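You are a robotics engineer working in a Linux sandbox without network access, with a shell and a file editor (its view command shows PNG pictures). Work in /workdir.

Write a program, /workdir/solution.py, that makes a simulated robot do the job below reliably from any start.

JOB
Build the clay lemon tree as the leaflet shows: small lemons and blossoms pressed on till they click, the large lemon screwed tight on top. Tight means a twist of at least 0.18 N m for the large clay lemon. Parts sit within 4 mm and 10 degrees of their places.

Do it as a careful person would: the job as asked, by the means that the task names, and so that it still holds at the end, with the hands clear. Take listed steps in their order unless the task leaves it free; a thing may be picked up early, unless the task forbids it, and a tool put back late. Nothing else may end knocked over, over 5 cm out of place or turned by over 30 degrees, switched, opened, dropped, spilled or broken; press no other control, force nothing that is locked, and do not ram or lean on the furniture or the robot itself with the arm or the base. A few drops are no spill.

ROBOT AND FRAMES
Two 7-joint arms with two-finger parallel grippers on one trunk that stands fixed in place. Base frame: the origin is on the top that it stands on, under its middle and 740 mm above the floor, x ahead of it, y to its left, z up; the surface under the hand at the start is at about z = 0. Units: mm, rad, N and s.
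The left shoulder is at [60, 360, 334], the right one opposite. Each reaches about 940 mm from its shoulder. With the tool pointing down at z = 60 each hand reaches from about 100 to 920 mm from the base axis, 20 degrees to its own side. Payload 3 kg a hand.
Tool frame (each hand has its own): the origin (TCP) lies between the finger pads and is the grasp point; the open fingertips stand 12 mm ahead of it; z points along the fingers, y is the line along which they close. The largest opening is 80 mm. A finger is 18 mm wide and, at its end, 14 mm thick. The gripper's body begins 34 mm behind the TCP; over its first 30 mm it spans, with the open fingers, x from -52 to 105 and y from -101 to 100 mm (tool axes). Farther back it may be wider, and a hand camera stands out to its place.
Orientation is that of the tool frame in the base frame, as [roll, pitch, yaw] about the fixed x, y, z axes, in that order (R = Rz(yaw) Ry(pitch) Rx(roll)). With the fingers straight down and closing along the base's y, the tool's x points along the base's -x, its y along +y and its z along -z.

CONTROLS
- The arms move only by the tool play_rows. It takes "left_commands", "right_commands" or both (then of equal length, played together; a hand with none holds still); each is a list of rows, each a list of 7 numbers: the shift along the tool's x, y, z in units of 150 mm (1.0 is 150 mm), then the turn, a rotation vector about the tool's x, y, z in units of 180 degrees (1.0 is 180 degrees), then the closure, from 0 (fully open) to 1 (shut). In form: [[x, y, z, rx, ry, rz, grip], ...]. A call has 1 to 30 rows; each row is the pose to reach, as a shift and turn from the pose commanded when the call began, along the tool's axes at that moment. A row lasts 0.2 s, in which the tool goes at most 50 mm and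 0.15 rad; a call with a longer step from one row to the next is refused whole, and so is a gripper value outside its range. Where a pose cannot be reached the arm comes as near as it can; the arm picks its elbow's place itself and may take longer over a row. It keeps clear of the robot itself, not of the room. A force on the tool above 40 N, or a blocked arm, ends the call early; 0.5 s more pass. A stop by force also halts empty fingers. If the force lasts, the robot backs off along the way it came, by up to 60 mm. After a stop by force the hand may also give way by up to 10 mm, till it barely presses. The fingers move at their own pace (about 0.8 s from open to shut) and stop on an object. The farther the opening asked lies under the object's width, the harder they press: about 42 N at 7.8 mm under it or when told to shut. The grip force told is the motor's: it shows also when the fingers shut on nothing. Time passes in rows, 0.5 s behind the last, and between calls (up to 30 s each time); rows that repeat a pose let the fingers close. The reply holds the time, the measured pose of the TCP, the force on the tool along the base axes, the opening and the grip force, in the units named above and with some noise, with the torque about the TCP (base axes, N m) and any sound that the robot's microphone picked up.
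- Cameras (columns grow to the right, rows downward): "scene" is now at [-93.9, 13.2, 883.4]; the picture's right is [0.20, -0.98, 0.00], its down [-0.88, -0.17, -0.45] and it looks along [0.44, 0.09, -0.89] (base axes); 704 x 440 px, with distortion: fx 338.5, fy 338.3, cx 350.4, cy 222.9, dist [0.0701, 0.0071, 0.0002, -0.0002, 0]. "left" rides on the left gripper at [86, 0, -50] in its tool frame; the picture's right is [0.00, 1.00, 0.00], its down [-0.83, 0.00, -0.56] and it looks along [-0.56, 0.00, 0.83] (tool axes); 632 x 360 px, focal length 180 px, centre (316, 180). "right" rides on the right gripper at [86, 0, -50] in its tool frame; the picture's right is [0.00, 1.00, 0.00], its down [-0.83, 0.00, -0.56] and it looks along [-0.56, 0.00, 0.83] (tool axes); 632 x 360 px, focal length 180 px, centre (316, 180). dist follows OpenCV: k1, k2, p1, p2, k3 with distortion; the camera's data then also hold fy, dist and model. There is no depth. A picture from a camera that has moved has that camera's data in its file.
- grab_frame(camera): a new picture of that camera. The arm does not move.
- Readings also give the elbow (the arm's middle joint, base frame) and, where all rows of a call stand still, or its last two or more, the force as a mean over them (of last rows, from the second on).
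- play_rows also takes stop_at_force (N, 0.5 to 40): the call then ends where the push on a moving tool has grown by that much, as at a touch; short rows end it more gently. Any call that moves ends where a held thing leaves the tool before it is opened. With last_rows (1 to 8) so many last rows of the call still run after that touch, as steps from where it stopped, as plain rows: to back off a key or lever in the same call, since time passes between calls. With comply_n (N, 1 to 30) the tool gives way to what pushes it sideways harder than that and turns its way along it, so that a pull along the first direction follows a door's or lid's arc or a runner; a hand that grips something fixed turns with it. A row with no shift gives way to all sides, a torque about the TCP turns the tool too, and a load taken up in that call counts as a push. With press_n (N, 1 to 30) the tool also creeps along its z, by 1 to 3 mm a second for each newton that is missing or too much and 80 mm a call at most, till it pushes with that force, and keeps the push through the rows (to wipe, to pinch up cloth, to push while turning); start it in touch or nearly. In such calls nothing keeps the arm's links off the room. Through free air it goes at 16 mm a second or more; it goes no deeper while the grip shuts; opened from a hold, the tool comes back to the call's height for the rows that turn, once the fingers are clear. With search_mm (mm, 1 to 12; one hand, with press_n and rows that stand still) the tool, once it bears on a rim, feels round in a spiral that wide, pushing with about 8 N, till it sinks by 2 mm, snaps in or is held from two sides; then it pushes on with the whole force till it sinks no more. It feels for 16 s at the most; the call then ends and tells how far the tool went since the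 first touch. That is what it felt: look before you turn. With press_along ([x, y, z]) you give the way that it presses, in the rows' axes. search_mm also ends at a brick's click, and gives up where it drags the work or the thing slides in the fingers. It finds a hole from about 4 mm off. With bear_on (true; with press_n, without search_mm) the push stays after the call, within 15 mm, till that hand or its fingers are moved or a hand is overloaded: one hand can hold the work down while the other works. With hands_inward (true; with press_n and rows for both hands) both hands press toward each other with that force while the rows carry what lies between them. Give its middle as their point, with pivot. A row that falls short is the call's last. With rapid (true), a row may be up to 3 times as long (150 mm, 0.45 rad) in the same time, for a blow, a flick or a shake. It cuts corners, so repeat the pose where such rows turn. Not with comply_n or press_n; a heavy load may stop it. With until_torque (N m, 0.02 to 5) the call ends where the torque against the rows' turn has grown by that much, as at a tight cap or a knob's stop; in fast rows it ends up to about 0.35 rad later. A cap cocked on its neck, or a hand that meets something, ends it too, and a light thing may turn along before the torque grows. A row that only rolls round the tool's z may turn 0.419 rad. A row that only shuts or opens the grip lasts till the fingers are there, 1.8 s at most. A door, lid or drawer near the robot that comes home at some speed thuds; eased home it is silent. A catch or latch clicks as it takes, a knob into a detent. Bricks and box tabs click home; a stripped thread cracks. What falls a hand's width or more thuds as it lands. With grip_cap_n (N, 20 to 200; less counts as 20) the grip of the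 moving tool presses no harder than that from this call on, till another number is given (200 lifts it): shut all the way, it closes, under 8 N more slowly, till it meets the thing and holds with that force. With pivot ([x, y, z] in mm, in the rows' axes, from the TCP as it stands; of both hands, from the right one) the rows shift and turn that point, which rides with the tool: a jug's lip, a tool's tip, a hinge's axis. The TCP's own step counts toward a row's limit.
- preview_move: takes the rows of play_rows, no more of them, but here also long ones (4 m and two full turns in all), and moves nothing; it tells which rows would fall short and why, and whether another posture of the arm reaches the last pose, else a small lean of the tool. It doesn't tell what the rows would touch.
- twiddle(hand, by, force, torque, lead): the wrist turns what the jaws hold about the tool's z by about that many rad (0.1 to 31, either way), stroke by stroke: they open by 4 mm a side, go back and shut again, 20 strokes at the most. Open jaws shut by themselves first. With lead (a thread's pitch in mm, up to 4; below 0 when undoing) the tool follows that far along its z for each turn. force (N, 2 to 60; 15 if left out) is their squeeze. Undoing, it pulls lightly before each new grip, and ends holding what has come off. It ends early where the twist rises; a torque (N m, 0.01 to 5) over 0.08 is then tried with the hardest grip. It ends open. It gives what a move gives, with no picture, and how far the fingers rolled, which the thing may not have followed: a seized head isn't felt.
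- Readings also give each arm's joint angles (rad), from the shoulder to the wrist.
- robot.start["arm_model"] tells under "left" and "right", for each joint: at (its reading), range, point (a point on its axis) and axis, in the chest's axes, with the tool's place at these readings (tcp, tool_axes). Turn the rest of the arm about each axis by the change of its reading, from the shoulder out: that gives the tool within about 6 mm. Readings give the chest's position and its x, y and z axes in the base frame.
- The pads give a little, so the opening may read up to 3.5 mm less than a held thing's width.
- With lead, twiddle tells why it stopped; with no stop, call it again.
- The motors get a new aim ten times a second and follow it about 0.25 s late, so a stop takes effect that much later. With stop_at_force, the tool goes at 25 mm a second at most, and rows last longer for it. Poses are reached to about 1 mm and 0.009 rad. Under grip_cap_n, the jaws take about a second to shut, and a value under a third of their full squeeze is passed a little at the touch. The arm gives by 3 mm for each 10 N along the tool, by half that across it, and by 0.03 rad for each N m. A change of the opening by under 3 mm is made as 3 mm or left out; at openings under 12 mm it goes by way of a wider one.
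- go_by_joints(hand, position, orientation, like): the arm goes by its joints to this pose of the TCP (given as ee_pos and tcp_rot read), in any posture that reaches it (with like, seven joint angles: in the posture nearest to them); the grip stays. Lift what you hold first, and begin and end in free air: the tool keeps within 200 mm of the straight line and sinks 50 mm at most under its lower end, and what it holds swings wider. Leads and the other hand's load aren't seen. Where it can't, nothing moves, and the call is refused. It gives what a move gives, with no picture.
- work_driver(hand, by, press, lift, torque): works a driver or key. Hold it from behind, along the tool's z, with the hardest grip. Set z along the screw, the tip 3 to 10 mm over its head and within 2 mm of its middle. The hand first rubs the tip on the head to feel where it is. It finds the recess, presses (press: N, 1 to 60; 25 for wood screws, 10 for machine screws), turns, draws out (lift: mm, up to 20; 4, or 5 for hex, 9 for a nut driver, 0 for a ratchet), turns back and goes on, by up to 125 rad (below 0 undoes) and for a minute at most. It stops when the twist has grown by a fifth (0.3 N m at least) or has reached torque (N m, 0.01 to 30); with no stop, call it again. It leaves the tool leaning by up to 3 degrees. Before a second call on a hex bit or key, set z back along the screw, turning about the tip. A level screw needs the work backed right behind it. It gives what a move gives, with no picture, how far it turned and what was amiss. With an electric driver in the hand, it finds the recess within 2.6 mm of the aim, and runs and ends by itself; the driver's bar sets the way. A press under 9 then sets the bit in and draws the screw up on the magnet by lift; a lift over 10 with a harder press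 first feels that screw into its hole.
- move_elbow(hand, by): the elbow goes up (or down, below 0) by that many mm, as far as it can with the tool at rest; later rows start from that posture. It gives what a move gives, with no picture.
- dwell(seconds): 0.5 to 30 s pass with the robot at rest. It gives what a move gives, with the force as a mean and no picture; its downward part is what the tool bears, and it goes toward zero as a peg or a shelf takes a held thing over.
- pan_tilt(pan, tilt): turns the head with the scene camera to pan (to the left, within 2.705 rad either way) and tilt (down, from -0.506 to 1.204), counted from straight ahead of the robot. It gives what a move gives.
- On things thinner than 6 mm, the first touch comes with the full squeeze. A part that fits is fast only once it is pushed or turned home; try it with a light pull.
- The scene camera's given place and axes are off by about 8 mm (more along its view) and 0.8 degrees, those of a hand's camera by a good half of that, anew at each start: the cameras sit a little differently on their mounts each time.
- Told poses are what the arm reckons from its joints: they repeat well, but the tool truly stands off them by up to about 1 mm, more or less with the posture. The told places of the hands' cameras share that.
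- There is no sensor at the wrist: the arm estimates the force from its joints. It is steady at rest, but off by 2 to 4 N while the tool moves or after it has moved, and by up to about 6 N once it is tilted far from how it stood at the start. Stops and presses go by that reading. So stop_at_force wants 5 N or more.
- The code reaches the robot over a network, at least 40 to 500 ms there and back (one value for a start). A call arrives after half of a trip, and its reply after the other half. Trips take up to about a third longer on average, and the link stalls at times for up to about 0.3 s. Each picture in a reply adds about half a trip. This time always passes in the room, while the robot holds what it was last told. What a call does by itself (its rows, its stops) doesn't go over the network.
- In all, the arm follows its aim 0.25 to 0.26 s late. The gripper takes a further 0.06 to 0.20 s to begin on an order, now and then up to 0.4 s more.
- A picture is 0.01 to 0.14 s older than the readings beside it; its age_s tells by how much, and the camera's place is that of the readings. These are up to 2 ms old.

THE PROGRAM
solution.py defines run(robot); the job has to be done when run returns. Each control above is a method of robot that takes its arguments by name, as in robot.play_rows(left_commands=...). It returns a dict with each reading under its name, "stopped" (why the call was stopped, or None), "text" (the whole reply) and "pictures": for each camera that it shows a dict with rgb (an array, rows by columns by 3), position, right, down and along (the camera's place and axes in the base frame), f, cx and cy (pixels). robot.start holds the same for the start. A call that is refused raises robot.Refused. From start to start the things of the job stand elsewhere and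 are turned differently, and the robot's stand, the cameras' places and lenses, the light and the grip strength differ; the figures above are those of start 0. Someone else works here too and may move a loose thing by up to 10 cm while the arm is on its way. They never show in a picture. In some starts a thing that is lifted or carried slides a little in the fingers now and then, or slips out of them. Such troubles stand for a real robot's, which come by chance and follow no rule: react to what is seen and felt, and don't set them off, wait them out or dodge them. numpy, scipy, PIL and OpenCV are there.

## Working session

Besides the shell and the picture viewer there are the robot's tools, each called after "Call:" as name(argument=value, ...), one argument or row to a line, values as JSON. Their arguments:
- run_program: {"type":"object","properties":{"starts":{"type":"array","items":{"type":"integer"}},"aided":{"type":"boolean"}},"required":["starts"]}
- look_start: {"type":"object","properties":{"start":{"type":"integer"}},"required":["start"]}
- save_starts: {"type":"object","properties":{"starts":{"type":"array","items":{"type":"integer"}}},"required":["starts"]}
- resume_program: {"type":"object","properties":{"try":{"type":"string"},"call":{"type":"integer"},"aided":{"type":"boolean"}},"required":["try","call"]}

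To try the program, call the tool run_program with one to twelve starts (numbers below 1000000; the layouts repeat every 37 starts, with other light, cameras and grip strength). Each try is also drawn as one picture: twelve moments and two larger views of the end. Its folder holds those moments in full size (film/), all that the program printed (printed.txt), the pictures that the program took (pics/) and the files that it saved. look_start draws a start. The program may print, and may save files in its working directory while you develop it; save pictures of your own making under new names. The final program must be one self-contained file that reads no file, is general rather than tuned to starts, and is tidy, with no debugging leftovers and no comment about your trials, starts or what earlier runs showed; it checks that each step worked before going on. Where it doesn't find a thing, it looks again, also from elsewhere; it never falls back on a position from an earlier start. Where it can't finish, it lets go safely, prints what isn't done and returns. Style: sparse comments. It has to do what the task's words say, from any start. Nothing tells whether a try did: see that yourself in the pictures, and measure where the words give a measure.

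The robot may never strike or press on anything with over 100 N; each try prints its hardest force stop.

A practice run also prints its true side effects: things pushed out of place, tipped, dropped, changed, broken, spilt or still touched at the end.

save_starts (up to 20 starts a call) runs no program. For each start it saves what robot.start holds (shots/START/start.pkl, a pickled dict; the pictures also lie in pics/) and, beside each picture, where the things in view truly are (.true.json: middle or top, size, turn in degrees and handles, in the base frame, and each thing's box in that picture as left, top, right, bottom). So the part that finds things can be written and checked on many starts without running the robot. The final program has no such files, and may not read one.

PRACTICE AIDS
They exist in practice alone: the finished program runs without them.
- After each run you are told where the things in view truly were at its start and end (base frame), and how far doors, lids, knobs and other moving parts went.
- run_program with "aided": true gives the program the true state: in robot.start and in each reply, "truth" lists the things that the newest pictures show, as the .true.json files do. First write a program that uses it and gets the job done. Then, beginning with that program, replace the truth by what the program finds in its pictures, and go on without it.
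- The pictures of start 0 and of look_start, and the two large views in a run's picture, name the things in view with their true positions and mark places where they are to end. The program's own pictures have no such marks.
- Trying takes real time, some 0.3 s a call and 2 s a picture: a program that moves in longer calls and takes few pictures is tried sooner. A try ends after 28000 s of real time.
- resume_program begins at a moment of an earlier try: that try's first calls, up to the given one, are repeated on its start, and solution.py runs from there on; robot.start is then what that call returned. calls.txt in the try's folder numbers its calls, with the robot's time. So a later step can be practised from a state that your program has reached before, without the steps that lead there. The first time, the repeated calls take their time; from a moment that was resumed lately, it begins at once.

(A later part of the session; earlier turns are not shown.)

View /workdir/runs/044_start188/film.png

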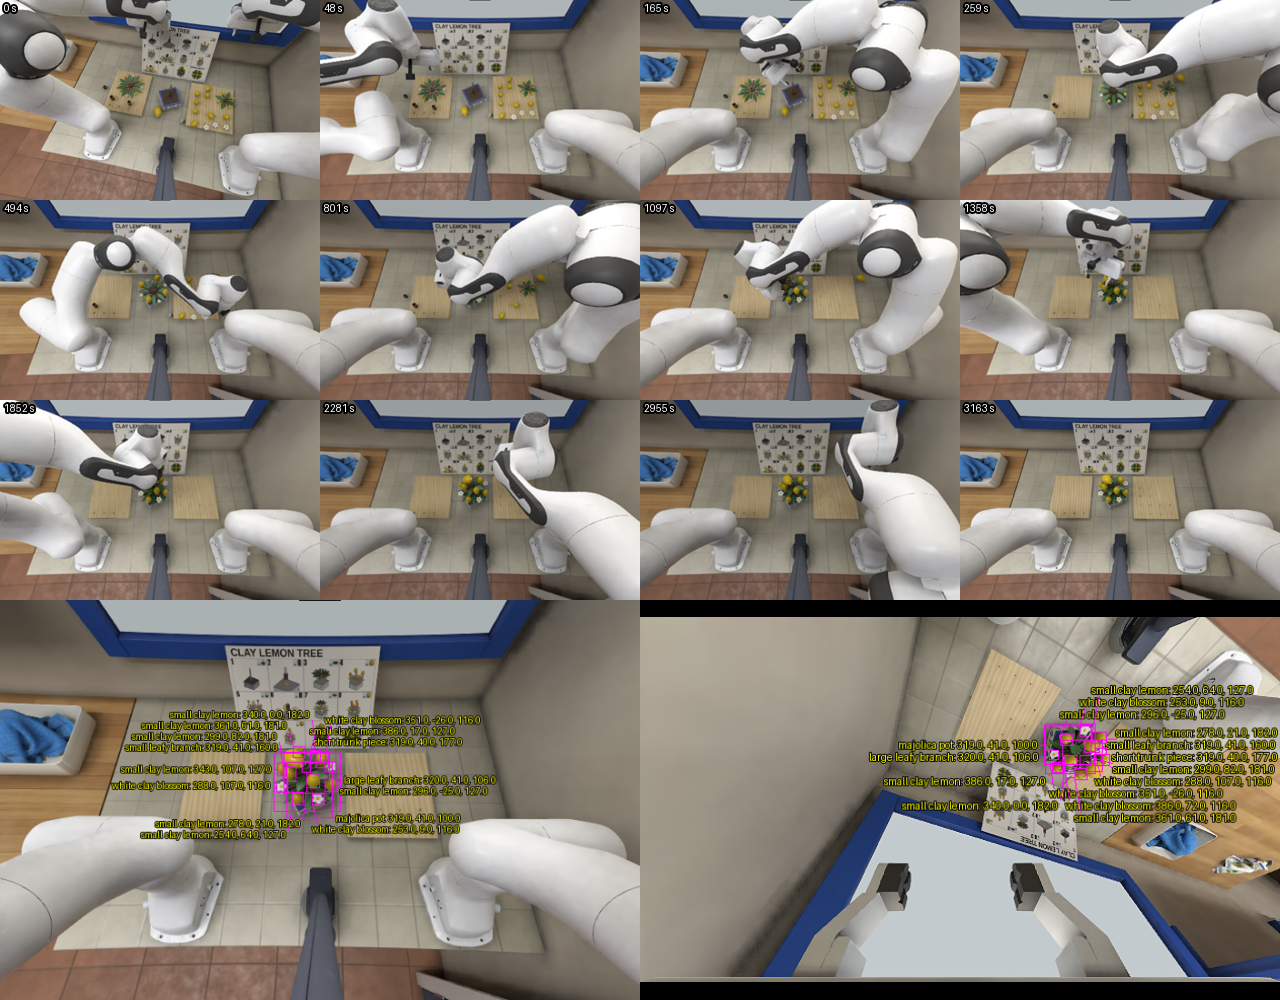

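```bash
cd /workdir; cat dev/mont.py; ls runs/044_start188/pics | grep png | sed -n '95,175p' | tr '\n' ' '; echo; awk '$2>1080 && $2<1500' runs/044_start188/calls.txt | awk '{printf "%s:%s:%s ", $1,$2,substr($4,1,4)} END{print ""}'; cat runs/044_start188/pics/$(ls runs/044_start188/pics | grep json | sed -n 100p)
```

```text
import cv2,sys,numpy as np
# usage: mont.py out cols scale x0,y0,x1,y1|all files...
out,cols,sc,box=sys.argv[1],int(sys.argv[2]),float(sys.argv[3]),sys.argv[4]
ims=[]
for f in sys.argv[5:]:
    im=cv2.imread(f)
    if box!='all':
        x0,y0,x1,y1=map(int,box.split(',')); im=im[y0:y1,x0:x1]
    im=cv2.resize(im,None,fx=sc,fy=sc,interpolation=cv2.INTER_CUBIC if sc>=1 else cv2.INTER_AREA)
    cv2.putText(im,f.split('/')[-1][:-4],(3,12),0,0.45,(0,0,255),1)
    ims.append(im)
H=max(i.shape[0] for i in ims);W=max(i.shape[1] for i in ims)
ims=[cv2.copyMakeBorder(i,0,H-i.shape[0],0,W-i.shape[1],0) for i in ims]
while len(ims)%cols: ims.append(np.zeros_like(ims[0]))
cv2.imwrite(out,np.vstack([np.hstack(ims[i:i+cols]) for i in range(0,len(ims),cols)]))
1313_left.png 1316_left.png 1319_left.png 1322_left.png 1325_left.png 1328_left.png 1346_left.png 1349_left.png 134_right.png 1353_left.png 1361_left.png 1364_left.png 1369_right.png 1372_right.png 1375_right.png 1378_right.png 137_right.png 1385_right.png 1404_right.png 1407_right.png 1410_right.png 1413_right.png 1421_right.png 1426_left.png 1429_left.png 142_right.png 1433_left.png 1441_left.png 1444_left.png 1469_right.png 1472_right.png 1475_right.png 1478_right.png 1482_right.png 1487_right.png 1492_left.png 1499_left.png 1508_left.png 1511_left.png 152_right.png 1536_right.png 1539_right.png 1542_right.png 1545_right.png 1552_right.png 1557_left.png 1561_left.png 1565_left.png 1574_left.png 1577_left.png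 158_right.png 1602_right.png 1605_right.png 1608_right.png 1611_right.png 1618_right.png 1623_left.png 1630_left.png 1639_left.png 1642_left.png 1667_right.png 166_left.png 1670_right.png 1673_right.png 1676_right.png 1683_right.png 1688_left.png 1691_left.png 1695_left.png 1703_left.png 1706_left.png 171_left.png 1732_right.png 1735_right.png 1738_right.png 1741_right.png 1748_right.png 1753_left.png 1756_left.png 1760_left.png 1769_left.png 
608:1080.7:play 609:1083.5:play 610:1087.1:go_b 611:1089.8:go_b 612:1090.0:prev 613:1090.9:play 614:1091.2:grab 615:1093.6:play 616:1095.3:play 617:1097.0:play 618:1099.1:play 619:1100.6:play 620:1101.5:play 621:1101.8:grab 622:1106.5:play 623:1109.0:go_b 624:1110.0:play 625:1110.2:grab 626:1115.6:go_b 627:1116.5:play 628:1116.7:grab 629:1121.7:play 630:1123.5:go_b 631:1126.3:go_b 632:1128.3:go_b 633:1130.3:go_b 634:1132.2:go_b 635:1136.0:go_b 636:1139.8:go_b 637:1140.1:prev 638:1141.0:play 639:1141.2:grab 640:1144.1:play 641:1146.4:play 642:1149.3:play 643:1152.2:go_b 644:1154.5:go_b 645:1157.9:go_b 646:1158.2:prev 647:1159.1:play 648:1159.4:grab 649:1161.4:play 650:1164.5:play 651:1166.2:play 652:1167.7:play 653:1168.6:play 654:1168.8:grab 655:1171.4:play 656:1175.6:go_b 657:1176.5:play 658:1176.8:grab 659:1180.2:go_b 660:1182.2:go_b 661:1184.3:go_b 662:1187.1:go_b 663:1189.1:go_b 664:1190.0:play 665:1190.4:grab 666:1193.9:go_b 667:1194.8:play 668:1195.1:grab 669:1199.2:go_b 670:1200.5:go_b 671:1201.4:play 672:1201.7:grab 673:1203.7:play 674:1205.3:go_b 675:1207.5:go_b 676:1209.0:go_b 677:1209.2:prev 678:1210.1:play 679:1210.3:grab 680:1213.2:play 681:1214.8:play 682:1217.5:play 683:1220.6:go_b 684:1224.1:go_b 685:1224.3:prev 686:1225.2:play 687:1225.5:grab 688:1227.5:play 689:1228.5:play 690:1229.9:play 691:1231.1:play 692:1232.4:play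 693:1244.5:play 694:1246.5:play 695:1247.7:go_b 696:1247.9:prev 697:1248.9:play 698:1249.1:grab 699:1251.2:play 700:1253.2:play 701:1254.3:play 702:1255.7:play 703:1256.6:play 704:1256.8:grab 705:1258.9:go_b 706:1259.9:play 707:1260.1:grab 708:1265.6:go_b 709:1266.5:play 710:1266.8:grab 711:1268.1:go_b 712:1269.1:play 713:1269.4:grab 714:1273.4:go_b 715:1274.3:play 716:1274.5:grab 717:1275.9:go_b 718:1276.9:play 719:1277.1:grab 720:1281.1:go_b 721:1282.0:play 722:1282.2:grab 723:1283.8:play 724:1287.0:go_b 725:1288.5:go_b 726:1289.5:play 727:1289.7:grab 728:1291.4:go_b 729:1292.3:play 730:1292.5:grab 731:1296.0:go_b 732:1297.0:play 733:1297.2:grab 734:1302.7:go_b 735:1303.6:play 736:1303.8:grab 737:1306.6:go_b 738:1307.6:go_b 739:1308.6:go_b 740:1311.3:go_b 741:1314.5:go_b 742:1315.4:play 743:1315.6:grab 744:1316.7:play 745:1319.6:go_b 746:1322.3:go_b 747:1323.3:play 748:1323.5:grab 749:1325.0:go_b 750:1326.0:go_b 751:1326.9:go_b 752:1333.8:go_b 753:1335.4:go_b 754:1336.4:play 755:1336.6:grab 756:1338.9:go_b 757:1343.3:go_b 758:1344.3:go_b 759:1346.8:go_b 760:1347.8:go_b 761:1348.7:play 762:1349.0:grab 763:1352.3:go_b 764:1353.3:play 765:1353.5:grab 766:1358.2:play 767:1361.1:go_b 768:1362.0:play 769:1362.3:grab 770:1364.0:go_b 771:1365.0:play 772:1365.2:grab 773:1368.8:go_b 774:1372.0:go_b 775:1372.9:play 776:1373.2:grab 777:1375.7:go_b 778:1378.1:go_b 779:1379.1:go_b 780:1380.0:play 781:1380.3:grab 782:1382.8:go_b 783:1383.8:go_b 784:1384.7:play 785:1384.9:grab 786:1388.2:go_b 787:1389.2:play 788:1389.4:grab 789:1391.2:play 790:1393.4:go_b 791:1396.0:go_b 792:1396.9:play 793:1397.1:grab 794:1398.9:go_b 795:1399.9:play 796:1400.1:grab 797:1403.3:go_b 798:1409.1:go_b 799:1410.1:play 800:1410.3:grab 801:1416.3:go_b 802:1419.2:go_b 803:1420.1:play 804:1420.4:grab 805:1423.0:go_b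 806:1424.0:play 807:1424.2:grab 808:1428.2:go_b 809:1429.1:play 810:1429.3:grab 811:1431.3:play 812:1433.7:go_b 813:1434.6:play 814:1434.8:grab 815:1437.8:go_b 816:1443.7:go_b 817:1444.6:play 818:1444.8:grab 819:1450.9:go_b 820:1453.4:go_b 821:1454.3:play 822:1454.5:grab 823:1457.2:go_b 824:1458.1:play 825:1458.4:grab 826:1459.4:play 827:1461.8:go_b 828:1464.4:go_b 829:1465.4:play 830:1465.6:grab 831:1468.3:go_b 832:1469.3:play 833:1469.5:grab 834:1472.3:go_b 835:1474.8:go_b 836:1475.7:play 837:1476.0:grab 838:1479.2:go_b 839:1480.1:play 840:1480.3:grab 841:1484.5:go_b 842:1485.4:play 843:1485.6:grab 844:1489.3:go_b 845:1490.2:play 846:1490.5:grab 847:1492.3:play 848:1494.7:go_b 849:1495.6:play 850:1495.8:grab 851:1499.5:go_b 
{"position": [234.5, 41.3, 339.1], "right": [0.0054, 1.0, -0.0001], "down": [0.8254, -0.0044, 0.5646], "along": [0.5646, -0.0032, -0.8254], "f": 179.9, "cx": 316.0, "cy": 180.0, "age_s": 0.04}
```

```bash
cd /workdir; cat dev/trace.py; cat src/f_shapes.py src/g_fit.py
```

```text
# ==== dev tracing ====
import pickle,time,re,traceback,os
_L=open('log.txt','w'); _T0=time.time(); _V=[]; _S={'depth':0,'call':0}
def _log(*a): _L.write('%4d '%_S['call']+' '*_S['depth']+' '.join(str(x) for x in a)+'\n'); _L.flush()
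def _v(x,n=1): return '('+' '.join(f'{float(k):.{n}f}' for k in np.ravel(x))+')'
def _d(x):
    if isinstance(x,Part): return f'{x.shape.name}{_v(x.pose.p)} t{np.degrees(x.tilt):.0f} h{np.degrees(np.arctan2(*x.pose.axis[1::-1])):.0f} y{np.degrees(x.pose.yaw):.1f} s{x.score:.2f}'
    if isinstance(x,Shape): return x.name
    if isinstance(x,Arm): return x.name
    if isinstance(x,Option): return 'NOTHING' if x is NOTHING else f'opt[{x.arm and x.arm.name} c{x.cost:.1f} {_v(x.tool.p,0)} z{_v(x.tool.axis,2)} x{_v(x.tool.R[:,0],1)} g{x.gap:.0f}'+(f' lean{np.degrees(np.arctan2((x.tool.R.T@x.part.pose.axis)[0],-(x.tool.R.T@x.part.pose.axis)[2])):.0f}' if x.part else '')+']'
    if isinstance(x,(bool,int,str)): return str(x)
    return ''
def _err(p,R=np.eye(3)):
    c=p.pose@(Z*(10 if p.shape.pegs else p.shape.height/2)); tr=_S.get('truth') or []
    tr=tr['things'] if isinstance(tr,dict) else tr
    m=[t for t in tr if 'centre' in t and norm(c-t['centre'])<20 and t['name'].split()[-1] in p.shape.name]
    if not m: return ''
    t=min(m,key=lambda t:norm(c-t['centre'])); e=R.T@(t['centre']-c); tl=np.degrees(p.tilt); tt=t.get('tilt',0)
    if 'trunk' in p.shape.name: tl,tt=min(tl,180-tl),min(tt,180-tt)
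    return f"err{_v(e)} dtilt {tt-tl:.0f}"+(' BAD' if norm(e)>2.5 or abs(tt-tl)>7 else '')
def _wrap(owner,name,result=False):
    f=getattr(owner,name) if owner else globals()[name]
    def g(*a,**k):
        _log('>',name,*[_d(x) for x in a[1 if owner else 0:] if _d(x)]); _S['depth']+=1; t=time.time()
        try: r=f(*a,**k)
        except Exception as e: _S['depth']-=1; _log('!',name,repr(e)[:300]); raise
        _S['depth']-=1
        if result: _log('<',name,_d(r),f'{time.time()-t:.1f}s')
        return r
    if owner: setattr(owner,name,g)
    else: globals()[name]=g
for _n in 'add pick put_down clear_around_pot press_on slide_on confirm tighten free_hands push_home line_up shove'.split(): _wrap(Builder,_n)
_cfm=Builder.confirm
def _cfm2(self,arm): _S['z']=self.tree[-1].pose.p[2]; return _cfm(self,arm)
Builder.confirm=_cfm2

_ap=Arm.approach
def _ap2(self,o):
    r=_ap(self,o)
    if o.way.any() or not r: _log('approach',_d(o),'' if r else 'FAILED')
    return r
Arm.approach=_ap2
_add=Builder.add
def _add2(self,shape,count):
    ck=dict(call=_S['call'],count=count,corner=self.room.corner,leaflet=self.room.leaflet,arms=[(a.correction.p,a.correction.R,a.balance) for a in self.arms],
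        parts=[(k,p.shape.name,p.pose.p,p.pose.R,p.score,(self.tree.index(p.seat[0]),p.seat[1]) if p.seat[0] else None) for k,ps in(('loose',self.loose),('tree',self.tree),('pot',[self.room.pot]),('board',self.room.boards)) for p in ps],t=self.state['t'])
    if not os.path.exists(f'ck{count}.pkl'): pickle.dump(ck,open(f'ck{count}.pkl','wb'))
    return _add(self,shape,count)
Builder.add=_add2
_c0=Rig.call
_J=open('joints.txt','w')
def _call(self,name,**kw):
    t0=max(self.state['t'],_S.get('t',0)); cpu=time.process_time()-_S.get('cpu',0); q0=self.state.get(kw.get('hand','left')+'_joint angles')
    try:
        r=_c0(self,name,**kw); _S['cpu']=time.process_time()
        if 'like' in kw: _J.write(f"{_S['call']+1} {kw['hand']} {r['t']-t0:.2f} {cpu:.2f} "+' '.join(f'{x:.3f}' for x in [*q0,*kw['like'],*r[kw['hand']+'_joint angles']])+'\n'); _J.flush()
    except NoWay as e: _log('REFUSED',name,str(e)[9:40],*([kw['hand'],_v(self.state[kw['hand']+'_joint angles'],2),_v(kw['like'],2)] if 'like' in kw else [])); raise
    finally: _S['call']+=1
    h=kw.get('hand') or ('left' if 'left_commands' in kw else 'right')
    if 'like' in kw and np.abs(np.array(r[h+'_joint angles'])-kw['like']).max()>0.2: _log('POSTURE',h,_v(kw['like'],2),_v(r[h+'_joint angles'],2))
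    extra=[l for l in r['text'].split('\n') if not l.startswith(('left_','right_','chest','head','t:','hardest','stops')) and 'allow a turn' not in l]
    opts={k:v for k,v in kw.items() if 'commands' not in k and k not in('like','orientation','position','hand','press_along')}
    if extra or opts or os.environ.get('ALL'): _log('.',name,h[0],opts or '',_v(r[h+'_ee_pos']),'F',_v(r[h+'_ft_force'],0),'gap',r[h+'_finger_gap'],*[e.replace('the force on the tool changed by as much as was asked','touch').split('; the commanded')[0] for e in extra])
    if extra and any(w in ' '.join(extra) for w in('thud','crack','left the','blocked','above 40')): _NOTE.append(' '.join(extra)[:100])
    return r
_NOTE=[]
Rig.call=_call
_look=Arm.look
def _look2(self):
    v=_look(self); _S['call']+=1; tr=_S.get('truth') or []
    if self.held and tr: _log('truth held',_err(held_part(self),self.pose.R))
    v.n=len(_V); _V.append(1); os.makedirs('v',exist_ok=True)
    cv2.imwrite(f'v/{v.n:03d}.png',v.rgb[...,::-1])
    pickle.dump(dict(told=(v.told.p,v.told.R),f=v.f,centre=v.centre,fingers=v.fingers,screens=np.float32(v.screens[-1:]),qs=[a.q for a in self.rig.arms],hand=self.name,tool=(self.pose.p,self.pose.R),gap=self.gap,corr=(self.correction.p,self.correction.R),bal=self.balance,
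        parts=[(k,p.shape.name,p.pose.p,p.pose.R) for k,ps in(('loose',self.rig.loose),('tree',self.rig.tree),('pot',[self.rig.room.pot]),('board',self.rig.room.boards),('held',[held_part(self)] if self.held else [])) for p in ps],corner=self.rig.room.corner,truth=tr),open(f'v/{v.n:03d}.pkl','wb'))
    _S['look']=v.n; return v
Arm.look=_look2
_cf=Arm.can_follow
def _cf2(self,t): _S['call']+=1; return _cf(self,t)
Arm.can_follow=_cf2
_fit=fit
def fit(part,views,*a,**k):
    r=_fit(part,views,*a,**k); who=traceback.extract_stack(limit=2)[0].name
    if who in('pick','check_hold','locate_pot') or 'in_place' in [f.name for f in traceback.extract_stack(limit=3)] and (part.pose.p[2]<_S['z']+1 or r.score>.25):
        v=views[-1].pose; _log('fit',who,'v%d'%_S.get('look',-1),_d(r),'d',_v(r.centre-part.centre),'ray %.1f'%((r.centre-part.centre)@unit(r.centre-v.p)),'rot',_v(np.degrees(turn_of(r.pose.R@part.pose.R.T))))
    return r
_ft=Builder.fit_tree
def _ft2(self,v,p,h):
    r=_ft(self,v,p,h); br=[k for k in r[0] if k.shape.pegs][-1:]; _log('fit tree v%d'%_S['look'],_v(p.p),'s%.2f off%.1f'%r[1:],*map(_d,br)); return r
Builder.fit_tree=_ft2
_insp=Rig.inspect
def _insp2(self,p):
    _log('> inspect',_d(p)); _insp(self,p); _log('< inspect v%d'%_S['look'],_d(p),_err(p))
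Rig.inspect=_insp2
_sv=Rig.survey
def _sv2(self,*a):
    _log('> survey'); _sv(self,*a); _log('< survey v%d'%_S['look'],_v(self.room.corner),_v(self.room.leaflet,0),_d(self.room.pot),[_v(a.correction.p) for a in self.arms])
    for p in self.loose+self.room.boards: _log('   ',_d(p))
Rig.survey=_sv2
_run=run
class _R:
    def __init__(s,r): s.r=r
    def __getattr__(s,n): return getattr(s.r,n)
    def grab_frame(s,**k): r=s.r.grab_frame(**k); _S['truth']=r.get('truth'); _S['cpu']=time.process_time(); return r
def run(robot):
    robot=_R(robot)
    try: _run(robot)
    except Exception: _log(traceback.format_exc()); print(traceback.format_exc()[-700:])
    print('real',round(time.time()-_T0),'cpu',round(time.process_time()),'calls',_S['call'],'looks',len(_V),_NOTE[:4])

# ---------------------------------------------------------------- the parts' shapes

def lathe(profile, at=(0, 0, 0), sides=24):
    a = np.arange(sides) * 2 * np.pi / sides
    return np.array([(r * np.cos(t), r * np.sin(t), z) for r, z in profile for t in a]) + at


def oval(radius, half_length, middle, low, high, rings=15):
    ends = np.arccos(np.clip((middle - np.array([low, high])) / half_length, -1, 1))
    z = middle - half_length * np.cos(np.linspace(*ends, rings))
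    return lathe(zip(radius * np.sqrt(np.maximum(1 - ((z - middle) / half_length) ** 2, 0)), z), sides=32)


def brick(low, high):
    return np.array(list(itertools.product(*zip(low, high))), float)


def spun(points, a):
    return np.asarray(points, float) @ turn(Z * a).T


@dataclass(eq=False)
class Shape:
    """A part in its own frame: the origin is the mouth of its hole, z is its axis."""
    name: str
    pieces: list
    balls: np.ndarray
    waist: float = 0.0
    width: float = 0.0
    height: float = 0.0
    tilts: tuple = (0,)
    pegs: list = field(default_factory=list)

    def __post_init__(self):
        self.points = np.vstack([points for _, points in self.pieces])
        self.half = np.abs(self.points).max(0)


def lemon_shape(name, width, length, waist, height, nub, hole):
    tip = [(nub * 1.2, height - nub * 1.6), (nub * 0.85, height - nub * 0.6), (nub * 0.4, height)]
    pieces = [('yellow', oval(width / 2, length / 2, waist, 0, waist + length / 2)), ('yellow', lathe(tip, sides=12)),
              ('dark', lathe([(hole, 0)], sides=12))]
    cover = np.vstack([balls(Z * waist, width / 2),
                       balls([Z * (waist + k * length / 6) for k in (-1, 1)], width * 0.43),
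                       balls(Z * (height - nub), nub)])
    return Shape(name, pieces, cover, waist, width, height, (0, 85))


def trunk_shape(name, height):
    rims = balls(lathe([(8, 3), (8, height - 3)], sides=8), 3.5)
    pieces = [('brown', lathe([(10.7, 0), (10.7, height)]))]
    pieces += [('dark', lathe([(6.2, z)], sides=16)) for z in (0, height)]
    core = chain_of_balls(Z * 10.5, Z * max(height - 10.5, 10.5), 11, 5)
    return Shape(name, pieces, np.vstack([core, rims]), height / 2, 22, height, (0, 90))


def blossom_shape(socket=7.4, neck=11.9, top=20.9, reach=15.2, lobe=5.3, eye=3.9):
    pieces = [('green', lathe([(socket - 1, 0), (socket, 1.5), (socket, neck)])),
              ('white', lathe([(socket, neck), (10, top - 1.5), (10, top)])),
              ('yellow', oval(eye, 3.0, top, top, top + 2.9, 4))]
    petals = [heading((k + 0.5) * 2 * np.pi / 5) * (reach - lobe) for k in range(5)]
    pieces += [('white', np.vstack([lathe([(lobe, top - 1.5), (lobe, top)], at, 12),
                                    lathe([(socket / 2, neck)], unit(at) * socket / 2, 6)]))
               for at in petals]
    cover = np.vstack([balls(Z * 7, 7.5), balls(Z * 15, 8), balls(np.add(petals, Z * 18), 5)])
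    return Shape('blossom', pieces, cover, top - 1.5, 28, 21, (0, 68, 180))


def branch_shape(name, arms, leaves, leaf, hub=(12.6, 18.0), cup=(8.1, 9.0), twig=(3.3, 6.3)):
    """Arms: colour, bearing, radius, peg radius and peg top. Leaf: root, tip, half width and height."""
    pieces, cover, pegs = [('brown', lathe([(hub[0], 0), hub]))], [balls(lathe([(7, 9)], sides=6), 8)], []
    for colour, bearing, radius, thick, top in arms:
        at = heading(bearing) * radius
        pieces += [('brown', spun(brick((hub[0], -twig[0], 1), (radius - cup[0], twig[0], twig[1])), bearing)),
                   (colour, lathe([(cup[0], 0), cup], at)),
                   (colour, lathe([(thick, cup[1]), (thick, top - 1.5), (thick - 1, top)], at, 12))]
        cover += [chain_of_balls(unit(at) * 16 + Z * 4, at + Z * 4, 4, 8),
                  balls(at + Z * 4, 8.5), balls(at + Z * (top - 3), 3.5)]
        pegs.append((colour, at + Z * cup[1]))
    root, tip, half, z = leaf
    along = np.linspace(0, 1, 13)
    blade = np.array([(root + (tip - root) * k, side * half * np.sin(np.pi * k ** 0.85) ** 0.85, z)
                      for k in along for side in (-1, 1)])
    for bearing in leaves:
        pieces.append(('green', spun(blade, bearing)))
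        cover.append(balls(spun(np.vstack([blade[2:-1], blade[4:-4:2] * (1, 0, 1)]), bearing), 2.5))
    return Shape(name, pieces, np.vstack(cover), hub[1] - 4, 2 * hub[0], hub[1], pegs=pegs)


def pot_shape(rim=53.7, skirt=51.5, soil=45.9, rod=3.9, shoulder=183.5, tip=2.7, top=POT_TOP):
    pieces = [('blue', brick((-rim, -rim, skirt), (rim, rim, top))),
              ('soil', brick((-soil, -soil, top), (soil, soil, top + 0.2))),
              ('steel', brick((-rod, -rod, top), (rod, rod, shoulder))),
              ('steel', lathe([(tip, shoulder + 3), (tip, ROD_TOP - 1), (tip - 1, ROD_TOP)], sides=12))]
    corners = [np.array([a * (rim - 3), b * (rim - 3), top - 4]) for a, b in ((1, 1), (1, -1), (-1, -1), (-1, 1))]
    cover = [chain_of_balls(corner, end, 5, 8) for i, corner in enumerate(corners)
             for end in (corners[i - 1], corner * (X + Y))]
    cover += [chain_of_balls(Z * top, Z * (shoulder - 3), 5.7), chain_of_balls(Z * shoulder, Z * (ROD_TOP - 3), 3.5)]
    return Shape('pot', pieces, np.vstack(cover))


def board_shape(half, pegs, thick):
    """The origin lies on the table; pegs are given from the middle."""
    cover = np.vstack([chain_of_balls((x, y, BOARD_TOP + 2), (x, y, BOARD_TOP + 8), thick) for x, y in pegs])
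    return Shape('board', [('wood', brick((-half[0], -half[1], 0), (*half, BOARD_TOP)))], cover)


QUARTERS = np.arange(4) * np.pi / 2
LEMON = lemon_shape('small lemon', 31, 42.2, 19.3, 43.6, 5.2, 4.4)
BIG_LEMON = lemon_shape('large lemon', 42, 56.5, 27.6, 60, 7.4, 3.8)
LONG_TRUNK, SHORT_TRUNK = trunk_shape('long trunk piece', 36), trunk_shape('short trunk piece', 18)
BLOSSOM = blossom_shape()
BIG_BRANCH = branch_shape('large branch',
                          [('white', a, 74, 2.5, 20) for a in QUARTERS]
                          + [('yellow', a + np.pi / 4, 70, 3.5, 20) for a in QUARTERS],
                          (np.arange(8) + 0.5) * np.pi / 4, (24.2, 92.6, 11.8, 2.7))
SMALL_BRANCH = branch_shape('small branch', [('yellow', a, 46, 3.5, 20) for a in QUARTERS],
                            QUARTERS + np.pi / 4, (11.2, 65, 13, 2.9))
POT = pot_shape()
POT_BODY = brick((-48, -48, 0), (48, 48, 50))
BOARDS = [board_shape((144.5, 120), [(-112.5, y) for y in (87, 29, -29, -87)], 4.0),
          board_shape((144.5, 129), [(x, y) for x in (-116.5, -58.5, -0.5, 57.5)
                                     for y in (86, 28, -30, -88) if x < -50 or y > 0], 3.0)]
TRUNKS, FRUIT = (LONG_TRUNK, SHORT_TRUNK), (LEMON, BLOSSOM)
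KIT = {BIG_BRANCH: 1, SMALL_BRANCH: 1, BIG_LEMON: 1, LEMON: 8, BLOSSOM: 4, LONG_TRUNK: 2, SHORT_TRUNK: 1}


@dataclass(eq=False)
class Part:
    shape: Shape
    pose: Pose
    score: float = 0.0
    seat: tuple = (None, None)

    @property
    def centre(self):
        return self.pose @ (Z * self.shape.waist)

    @property
    def balls(self):
        return place_balls(self.pose, self.shape.balls)

    @property
    def tilt(self):
        return angle(self.pose.axis, Z)

    @property
    def flipped(self):
        return replace(self, pose=self.pose @ Pose(Z * 2 * self.shape.waist, DOWN))

    @property
    def lies(self):
        return abs(self.pose.axis[2]) < 0.7


def joined(parts):
    """The parts as one rigid thing, in the frame of the first."""
    first = parts[0]
    pieces = [(colour, first.pose.inv() @ part.pose @ points) for part in parts for colour, points in part.shape.pieces]
    return Part(replace(first.shape, pieces=pieces), first.pose)


def move_together(parts, pose):
    """Gives the first of the parts that pose; the others go with it."""
    change = pose @ parts[0].pose.inv()
    for part in parts:
        moved = change @ part.pose
        part.pose = Pose(moved.p, Rotation.from_matrix(moved.R).as_matrix())


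# ---------------------------------------------------------------- fitting shapes to outlines

def ramp(x, low, high):
    return np.clip((x - low) / (high - low), 0, 1)


def colour_map(view, colour):
    """How much each pixel looks like the named colour, from 0 to 1."""
    if colour not in view.maps:
        image = cv2.GaussianBlur(view.rgb.astype(np.float32), (0, 0), 0.6) * view.balance.astype(np.float32)
        r, g, b = np.moveaxis(image, -1, 0)
        warm, tint = (r - g) / (g + 12), (g - b) / (g + 12)
        off_white = np.abs(tint + 0.03) + np.abs(warm)
        _, usual_g, usual_b = np.moveaxis(view.usual * view.balance, -1, 0)
        usual_tint = (usual_g - usual_b) / (usual_g + 12)
        around = cv2.resize(cv2.medianBlur(cv2.dilate(view.rgb[::4, ::4, 1], np.ones((5, 5))), 9), g.shape[::-1])
        light = g / (around + 5.0)
        view.maps[colour] = np.float32({
            'yellow': lambda: (ramp(tint, 0.30, 0.52) * ramp(warm, -0.12, -0.02) * ramp(warm, 0.5, 0.38)
                               * ramp(g, 15, 35)),
            'green': lambda: ramp(-warm, 0.04, 0.18) * ramp(tint, -0.04, 0.06),
            'blue': lambda: ramp((b - r) / (b + 12), 0.15, 0.38),
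            'brown': lambda: ramp(warm - 0.6 * tint, 0.0, 0.1) * ramp(light, 0.85, 0.6),
            'soil': lambda: ramp((b - r) / (b + 12), 0.3, 0.05),
            'wood': lambda: ramp(tint + warm, 0.1, 0.22) * ramp(tint, 0.5, 0.36) * ramp(light, 0.35, 0.55),
            'white': lambda: ramp(off_white, 0.26, 0.1) * ramp(light, 0.4, 0.95),
            'pale': lambda: np.maximum(ramp(off_white, 0.3, 0.16) * ramp(b / (usual_b + 3), 1.05, 1.2),
                                       ramp(usual_tint - tint, 0.04, 0.12) * ramp(np.abs(warm), 0.2, 0.12)),
            'steel': lambda: ramp(np.abs(tint) + np.abs(warm), 0.3, 0.12),
            'dark': lambda: ramp(-np.log(light + 0.02), 0, 2.5),
            'any': lambda: np.ones_like(g),
        }[colour]())
    return view.maps[colour]


def sample(image, pixels):
    return cv2.remap(image, np.float32(pixels), None, cv2.INTER_LINEAR, borderMode=cv2.BORDER_REPLICATE)


def outline(shape, pose, view, others=()):
    """Points of the shape, in its own frame, where its outline can be seen, with their normals and colours."""
    drawn = [(colour, local, pose @ local) for colour, local in shape.pieces]
    drawn += [(colour, None, other.pose @ local) for other in others for colour, local in other.shape.pieces]
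    colours = np.array([colour for colour, _, _ in drawn] + [''])
    nearness = np.array([-norm(world.mean(0) - view.pose.p) for _, _, world in drawn] + [-np.inf])
    canvas = np.full(view.rgb.shape[:2], -1, np.int16)
    found = []
    for index in np.argsort(nearness[:-1]):
        _, local, world = drawn[index]
        if view.depth(world).min() < 15:
            continue
        pixels = view.project(world)
        hull = cv2.convexHull(np.float32(pixels), returnPoints=False)[:, 0]
        cv2.fillConvexPoly(canvas, np.int32(np.round(np.clip(pixels[hull], -4e3, 4e3) * 8)), int(index), shift=3)
        if local is not None:
            ring = np.append(hull, hull[0])
            sides = np.diff(pixels[ring], axis=0)
            length = np.concatenate([[0], np.cumsum(norm(sides))])
            at = np.linspace(0, length[-1], int(np.clip(length[-1] / 1.5, 8, 240)), endpoint=False)
            k = np.searchsorted(length, at, 'right') - 1
            part = ((at - length[k]) / (length[k + 1] - length[k]))[:, None]
            found.append((local[ring[k]] * (1 - part) + local[ring[k + 1]] * part,
                          unit(sides[k, ::-1] * (1, -1)), np.full(len(k), index)))
    if not found:
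        return np.zeros((0, 3)), np.zeros((0, 2)), colours[:0]
    points, normals, owner = map(np.concatenate, zip(*found))
    pixels = view.project(pose @ points)
    keep = view.sees(pose @ points, pixels)
    points, normals, owner, pixels = points[keep], normals[keep], owner[keep], pixels[keep]
    inner, outer = (np.round(pixels + normals * step).astype(int)[:, ::-1].T for step in (-0.8, 1.8))
    within, beyond = canvas[tuple(inner)], canvas[tuple(outer)]
    keep = (colours[within] == colours[owner]) | (nearness[within] < nearness[owner])
    keep &= (colours[beyond] != colours[owner]) & (nearness[beyond] < nearness[owner] + 6)
    return points[keep], normals[keep], np.where(colours[beyond] == 'soil', 'any', colours[owner])[keep]


def find_edges(view, pixels, normals, colours, reach):
    """How far along its normal each outline point finds an edge of its colour, and how clear that edge is."""
    steps = np.arange(-reach - 2, reach + 2.01, 0.5)
    lines = pixels[:, None] + normals[:, None] * steps[:, None]
    rgb = sample(view.smooth, lines)
    slope = norm(rgb[:, 2:] - rgb[:, :-2]) / (rgb.mean((1, 2))[:, None] + 30)
    like = np.zeros(lines.shape[:2])
    for colour in set(colours):
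        like[colours == colour] = sample(colour_map(view, colour), lines[colours == colour])
    inner, outer = like[:, 1:-7], like[:, 7:-1]
    loose = np.isin(colours, ('white', 'steel', 'dark', 'any'))[:, None]
    fall = np.where(loose, inner * (1 - 0.6 * outer), inner - outer)
    here = slope[:, 3:-3]
    peak = (here >= slope[:, 2:-4]) & (here >= slope[:, 4:-2])
    strength = peak * np.maximum(fall, 0) * np.sqrt(np.minimum(here / 0.25, 2.5)) * ramp(here, 0.025, 0.07)
    best = np.argmax(strength * np.exp(-0.4 * (steps[4:-4] / reach) ** 2), 1)
    rows = np.arange(len(best))
    a, b, c = (slope[rows, best + k] for k in (2, 3, 4))
    shift = steps[4:-4][best] + 0.25 * np.clip((c - a) / np.maximum(2 * b - a - c, 1e-6), -1, 1)
    return shift, ramp(strength[rows, best], 0.05, 0.4)


def fit(part, views, shift, tilt, spin=1.0, reach=(5, 3, 1.5), others=()):
    """The part, moved till its outline lies on the edges in the views, with a score from 0 to 1.

    It is expected within about that shift (mm, by axis), tilt (rad, or sideways and up) and spin; edges are sought
    within the reach (mm). Each view may be off by a little, as the arm's own reckoning is.
    """
    shape, pose = part.shape, part.pose
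    centre, level = Z * shape.waist, level_frame(pose).R
    scales = np.array([view.f / max(view.depth(part.centre), 30) for view in views])
    offsets = np.zeros((len(views), 2))
    stiffness = np.diag(np.concatenate([np.full(6, 0.02), np.full(offsets.size, 8.0 if len(views) > 1 else 1e6)]))

    def strain(at):
        twist = level.T @ turn_of(at.R @ part.pose.R.T)
        return np.concatenate([(at @ centre - part.centre) / shift, twist[:2] / tilt, twist[2:] / spin])

    def pixels_of(at, points, k):
        return views[k].project(at @ points) + offsets[k] * scales[k]

    def misses(at):
        return np.concatenate([(pixels_of(at, points, k) * normals).sum(1) - edge
                               for k, points, normals, edge, *_ in seen])

    def nudged(step):
        return pose.turned(step[:3] / 30, pose @ centre).moved(step[3:6])

    for distance in reach:
        seen = []
        for k, view in enumerate(views):
            points, normals, colours = outline(shape, pose, view, others)
            if len(points):
                pixels, width = pixels_of(pose, points, k), np.clip(np.round(distance * scales[k]), 2, 24)
                found, weight = find_edges(view, pixels, normals, colours, width)
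                sway = np.zeros((len(points), offsets.size))
                sway[:, 2 * k:2 * k + 2] = normals * scales[k]
                seen.append((k, points, normals, (pixels * normals).sum(1) + found,
                             weight, np.full(len(found), width), sway))
        if not seen:
            return Part(shape, pose)
        weight, width, sway = (np.concatenate([s[k] for s in seen]) for k in (4, 5, 6))
        miss, off = misses(pose), strain(pose)
        trials = [nudged(step) for step in np.eye(6) * 0.05]
        J = np.column_stack([(misses(t) - miss) / 0.05 for t in trials] + [sway])
        K = np.column_stack([(strain(t) - off) / 0.05 for t in trials] + [np.zeros((6, offsets.size))])
        pull = K.T @ off + stiffness @ np.append(np.zeros(6), offsets)
        step = np.zeros(len(pull))
        for tolerance in (0.8, 0.45, 0.25, 0.25):
            trust = weight / (1 + ((miss + J @ step) / (width * tolerance)) ** 2) ** 2
            step = -np.linalg.solve(J.T * trust @ J + K.T @ K + stiffness, J.T * trust @ miss + pull)
        pose = nudged(step)
        offsets += step[6:].reshape(-1, 2)
    return Part(shape, pose, float(np.sum(weight * np.exp(-0.5 * (misses(pose) / 0.7) ** 2)) / (len(weight) + 10)))
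```

```bash
cd /workdir; P=runs/044_start188/pics; ls $P | grep png | sort -n | awk -F_ '$1>610 && $1<720' | tr '\n' ' '; echo; grep grab runs/044_start188/calls.txt | awk '{print NR":"$1}' | awk -F: '$2>650 && $2<730' | tr '\n' ' '; echo; ls $P | grep png | sort -n | awk '{print NR":"$1}' | sed -n '1,8p;115,140p' | tr '\n' ' '
```

```text
614_left.png 617_left.png 623_left.png 632_left.png 642_left.png 647_left.png 650_left.png 658_right.png 666_right.png 674_right.png 678_right.png 681_right.png 692_left.png 703_left.png 709_left.png 713_left.png 
108:654 109:658 110:665 111:668 112:672 113:679 114:687 115:698 116:704 117:707 118:710 119:713 120:716 121:719 122:722 123:727 
1:000_left.png 2:000_right.png 3:000_scene.png 4:009_scene.png 5:013_right.png 6:017_right.png 7:021_right.png 8:025_right.png 115:727_right.png 116:734_right.png 117:743_right.png 118:754_right.png 119:760_right.png 120:763_right.png 121:766_right.png 122:769_right.png 123:772_right.png 124:775_right.png 125:778_right.png 126:784_right.png 127:787_right.png 128:790_right.png 129:793_right.png 130:800_right.png 131:805_left.png 132:812_left.png 133:819_left.png 134:822_left.png 135:827_left.png 136:830_left.png 137:834_left.png 138:839_left.png 139:843_left.png 140:846_left.png 
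```

```bash
cd /workdir; P=runs/044_start188/pics; python3 dev/mont.py /tmp/m.png 2 1.0 all $P/713_left.png $P/727_right.png $P/734_right.png $P/743_right.png $P/754_right.png $P/760_right.png $P/763_right.png $P/766_right.png
```

```text
(no output)
```

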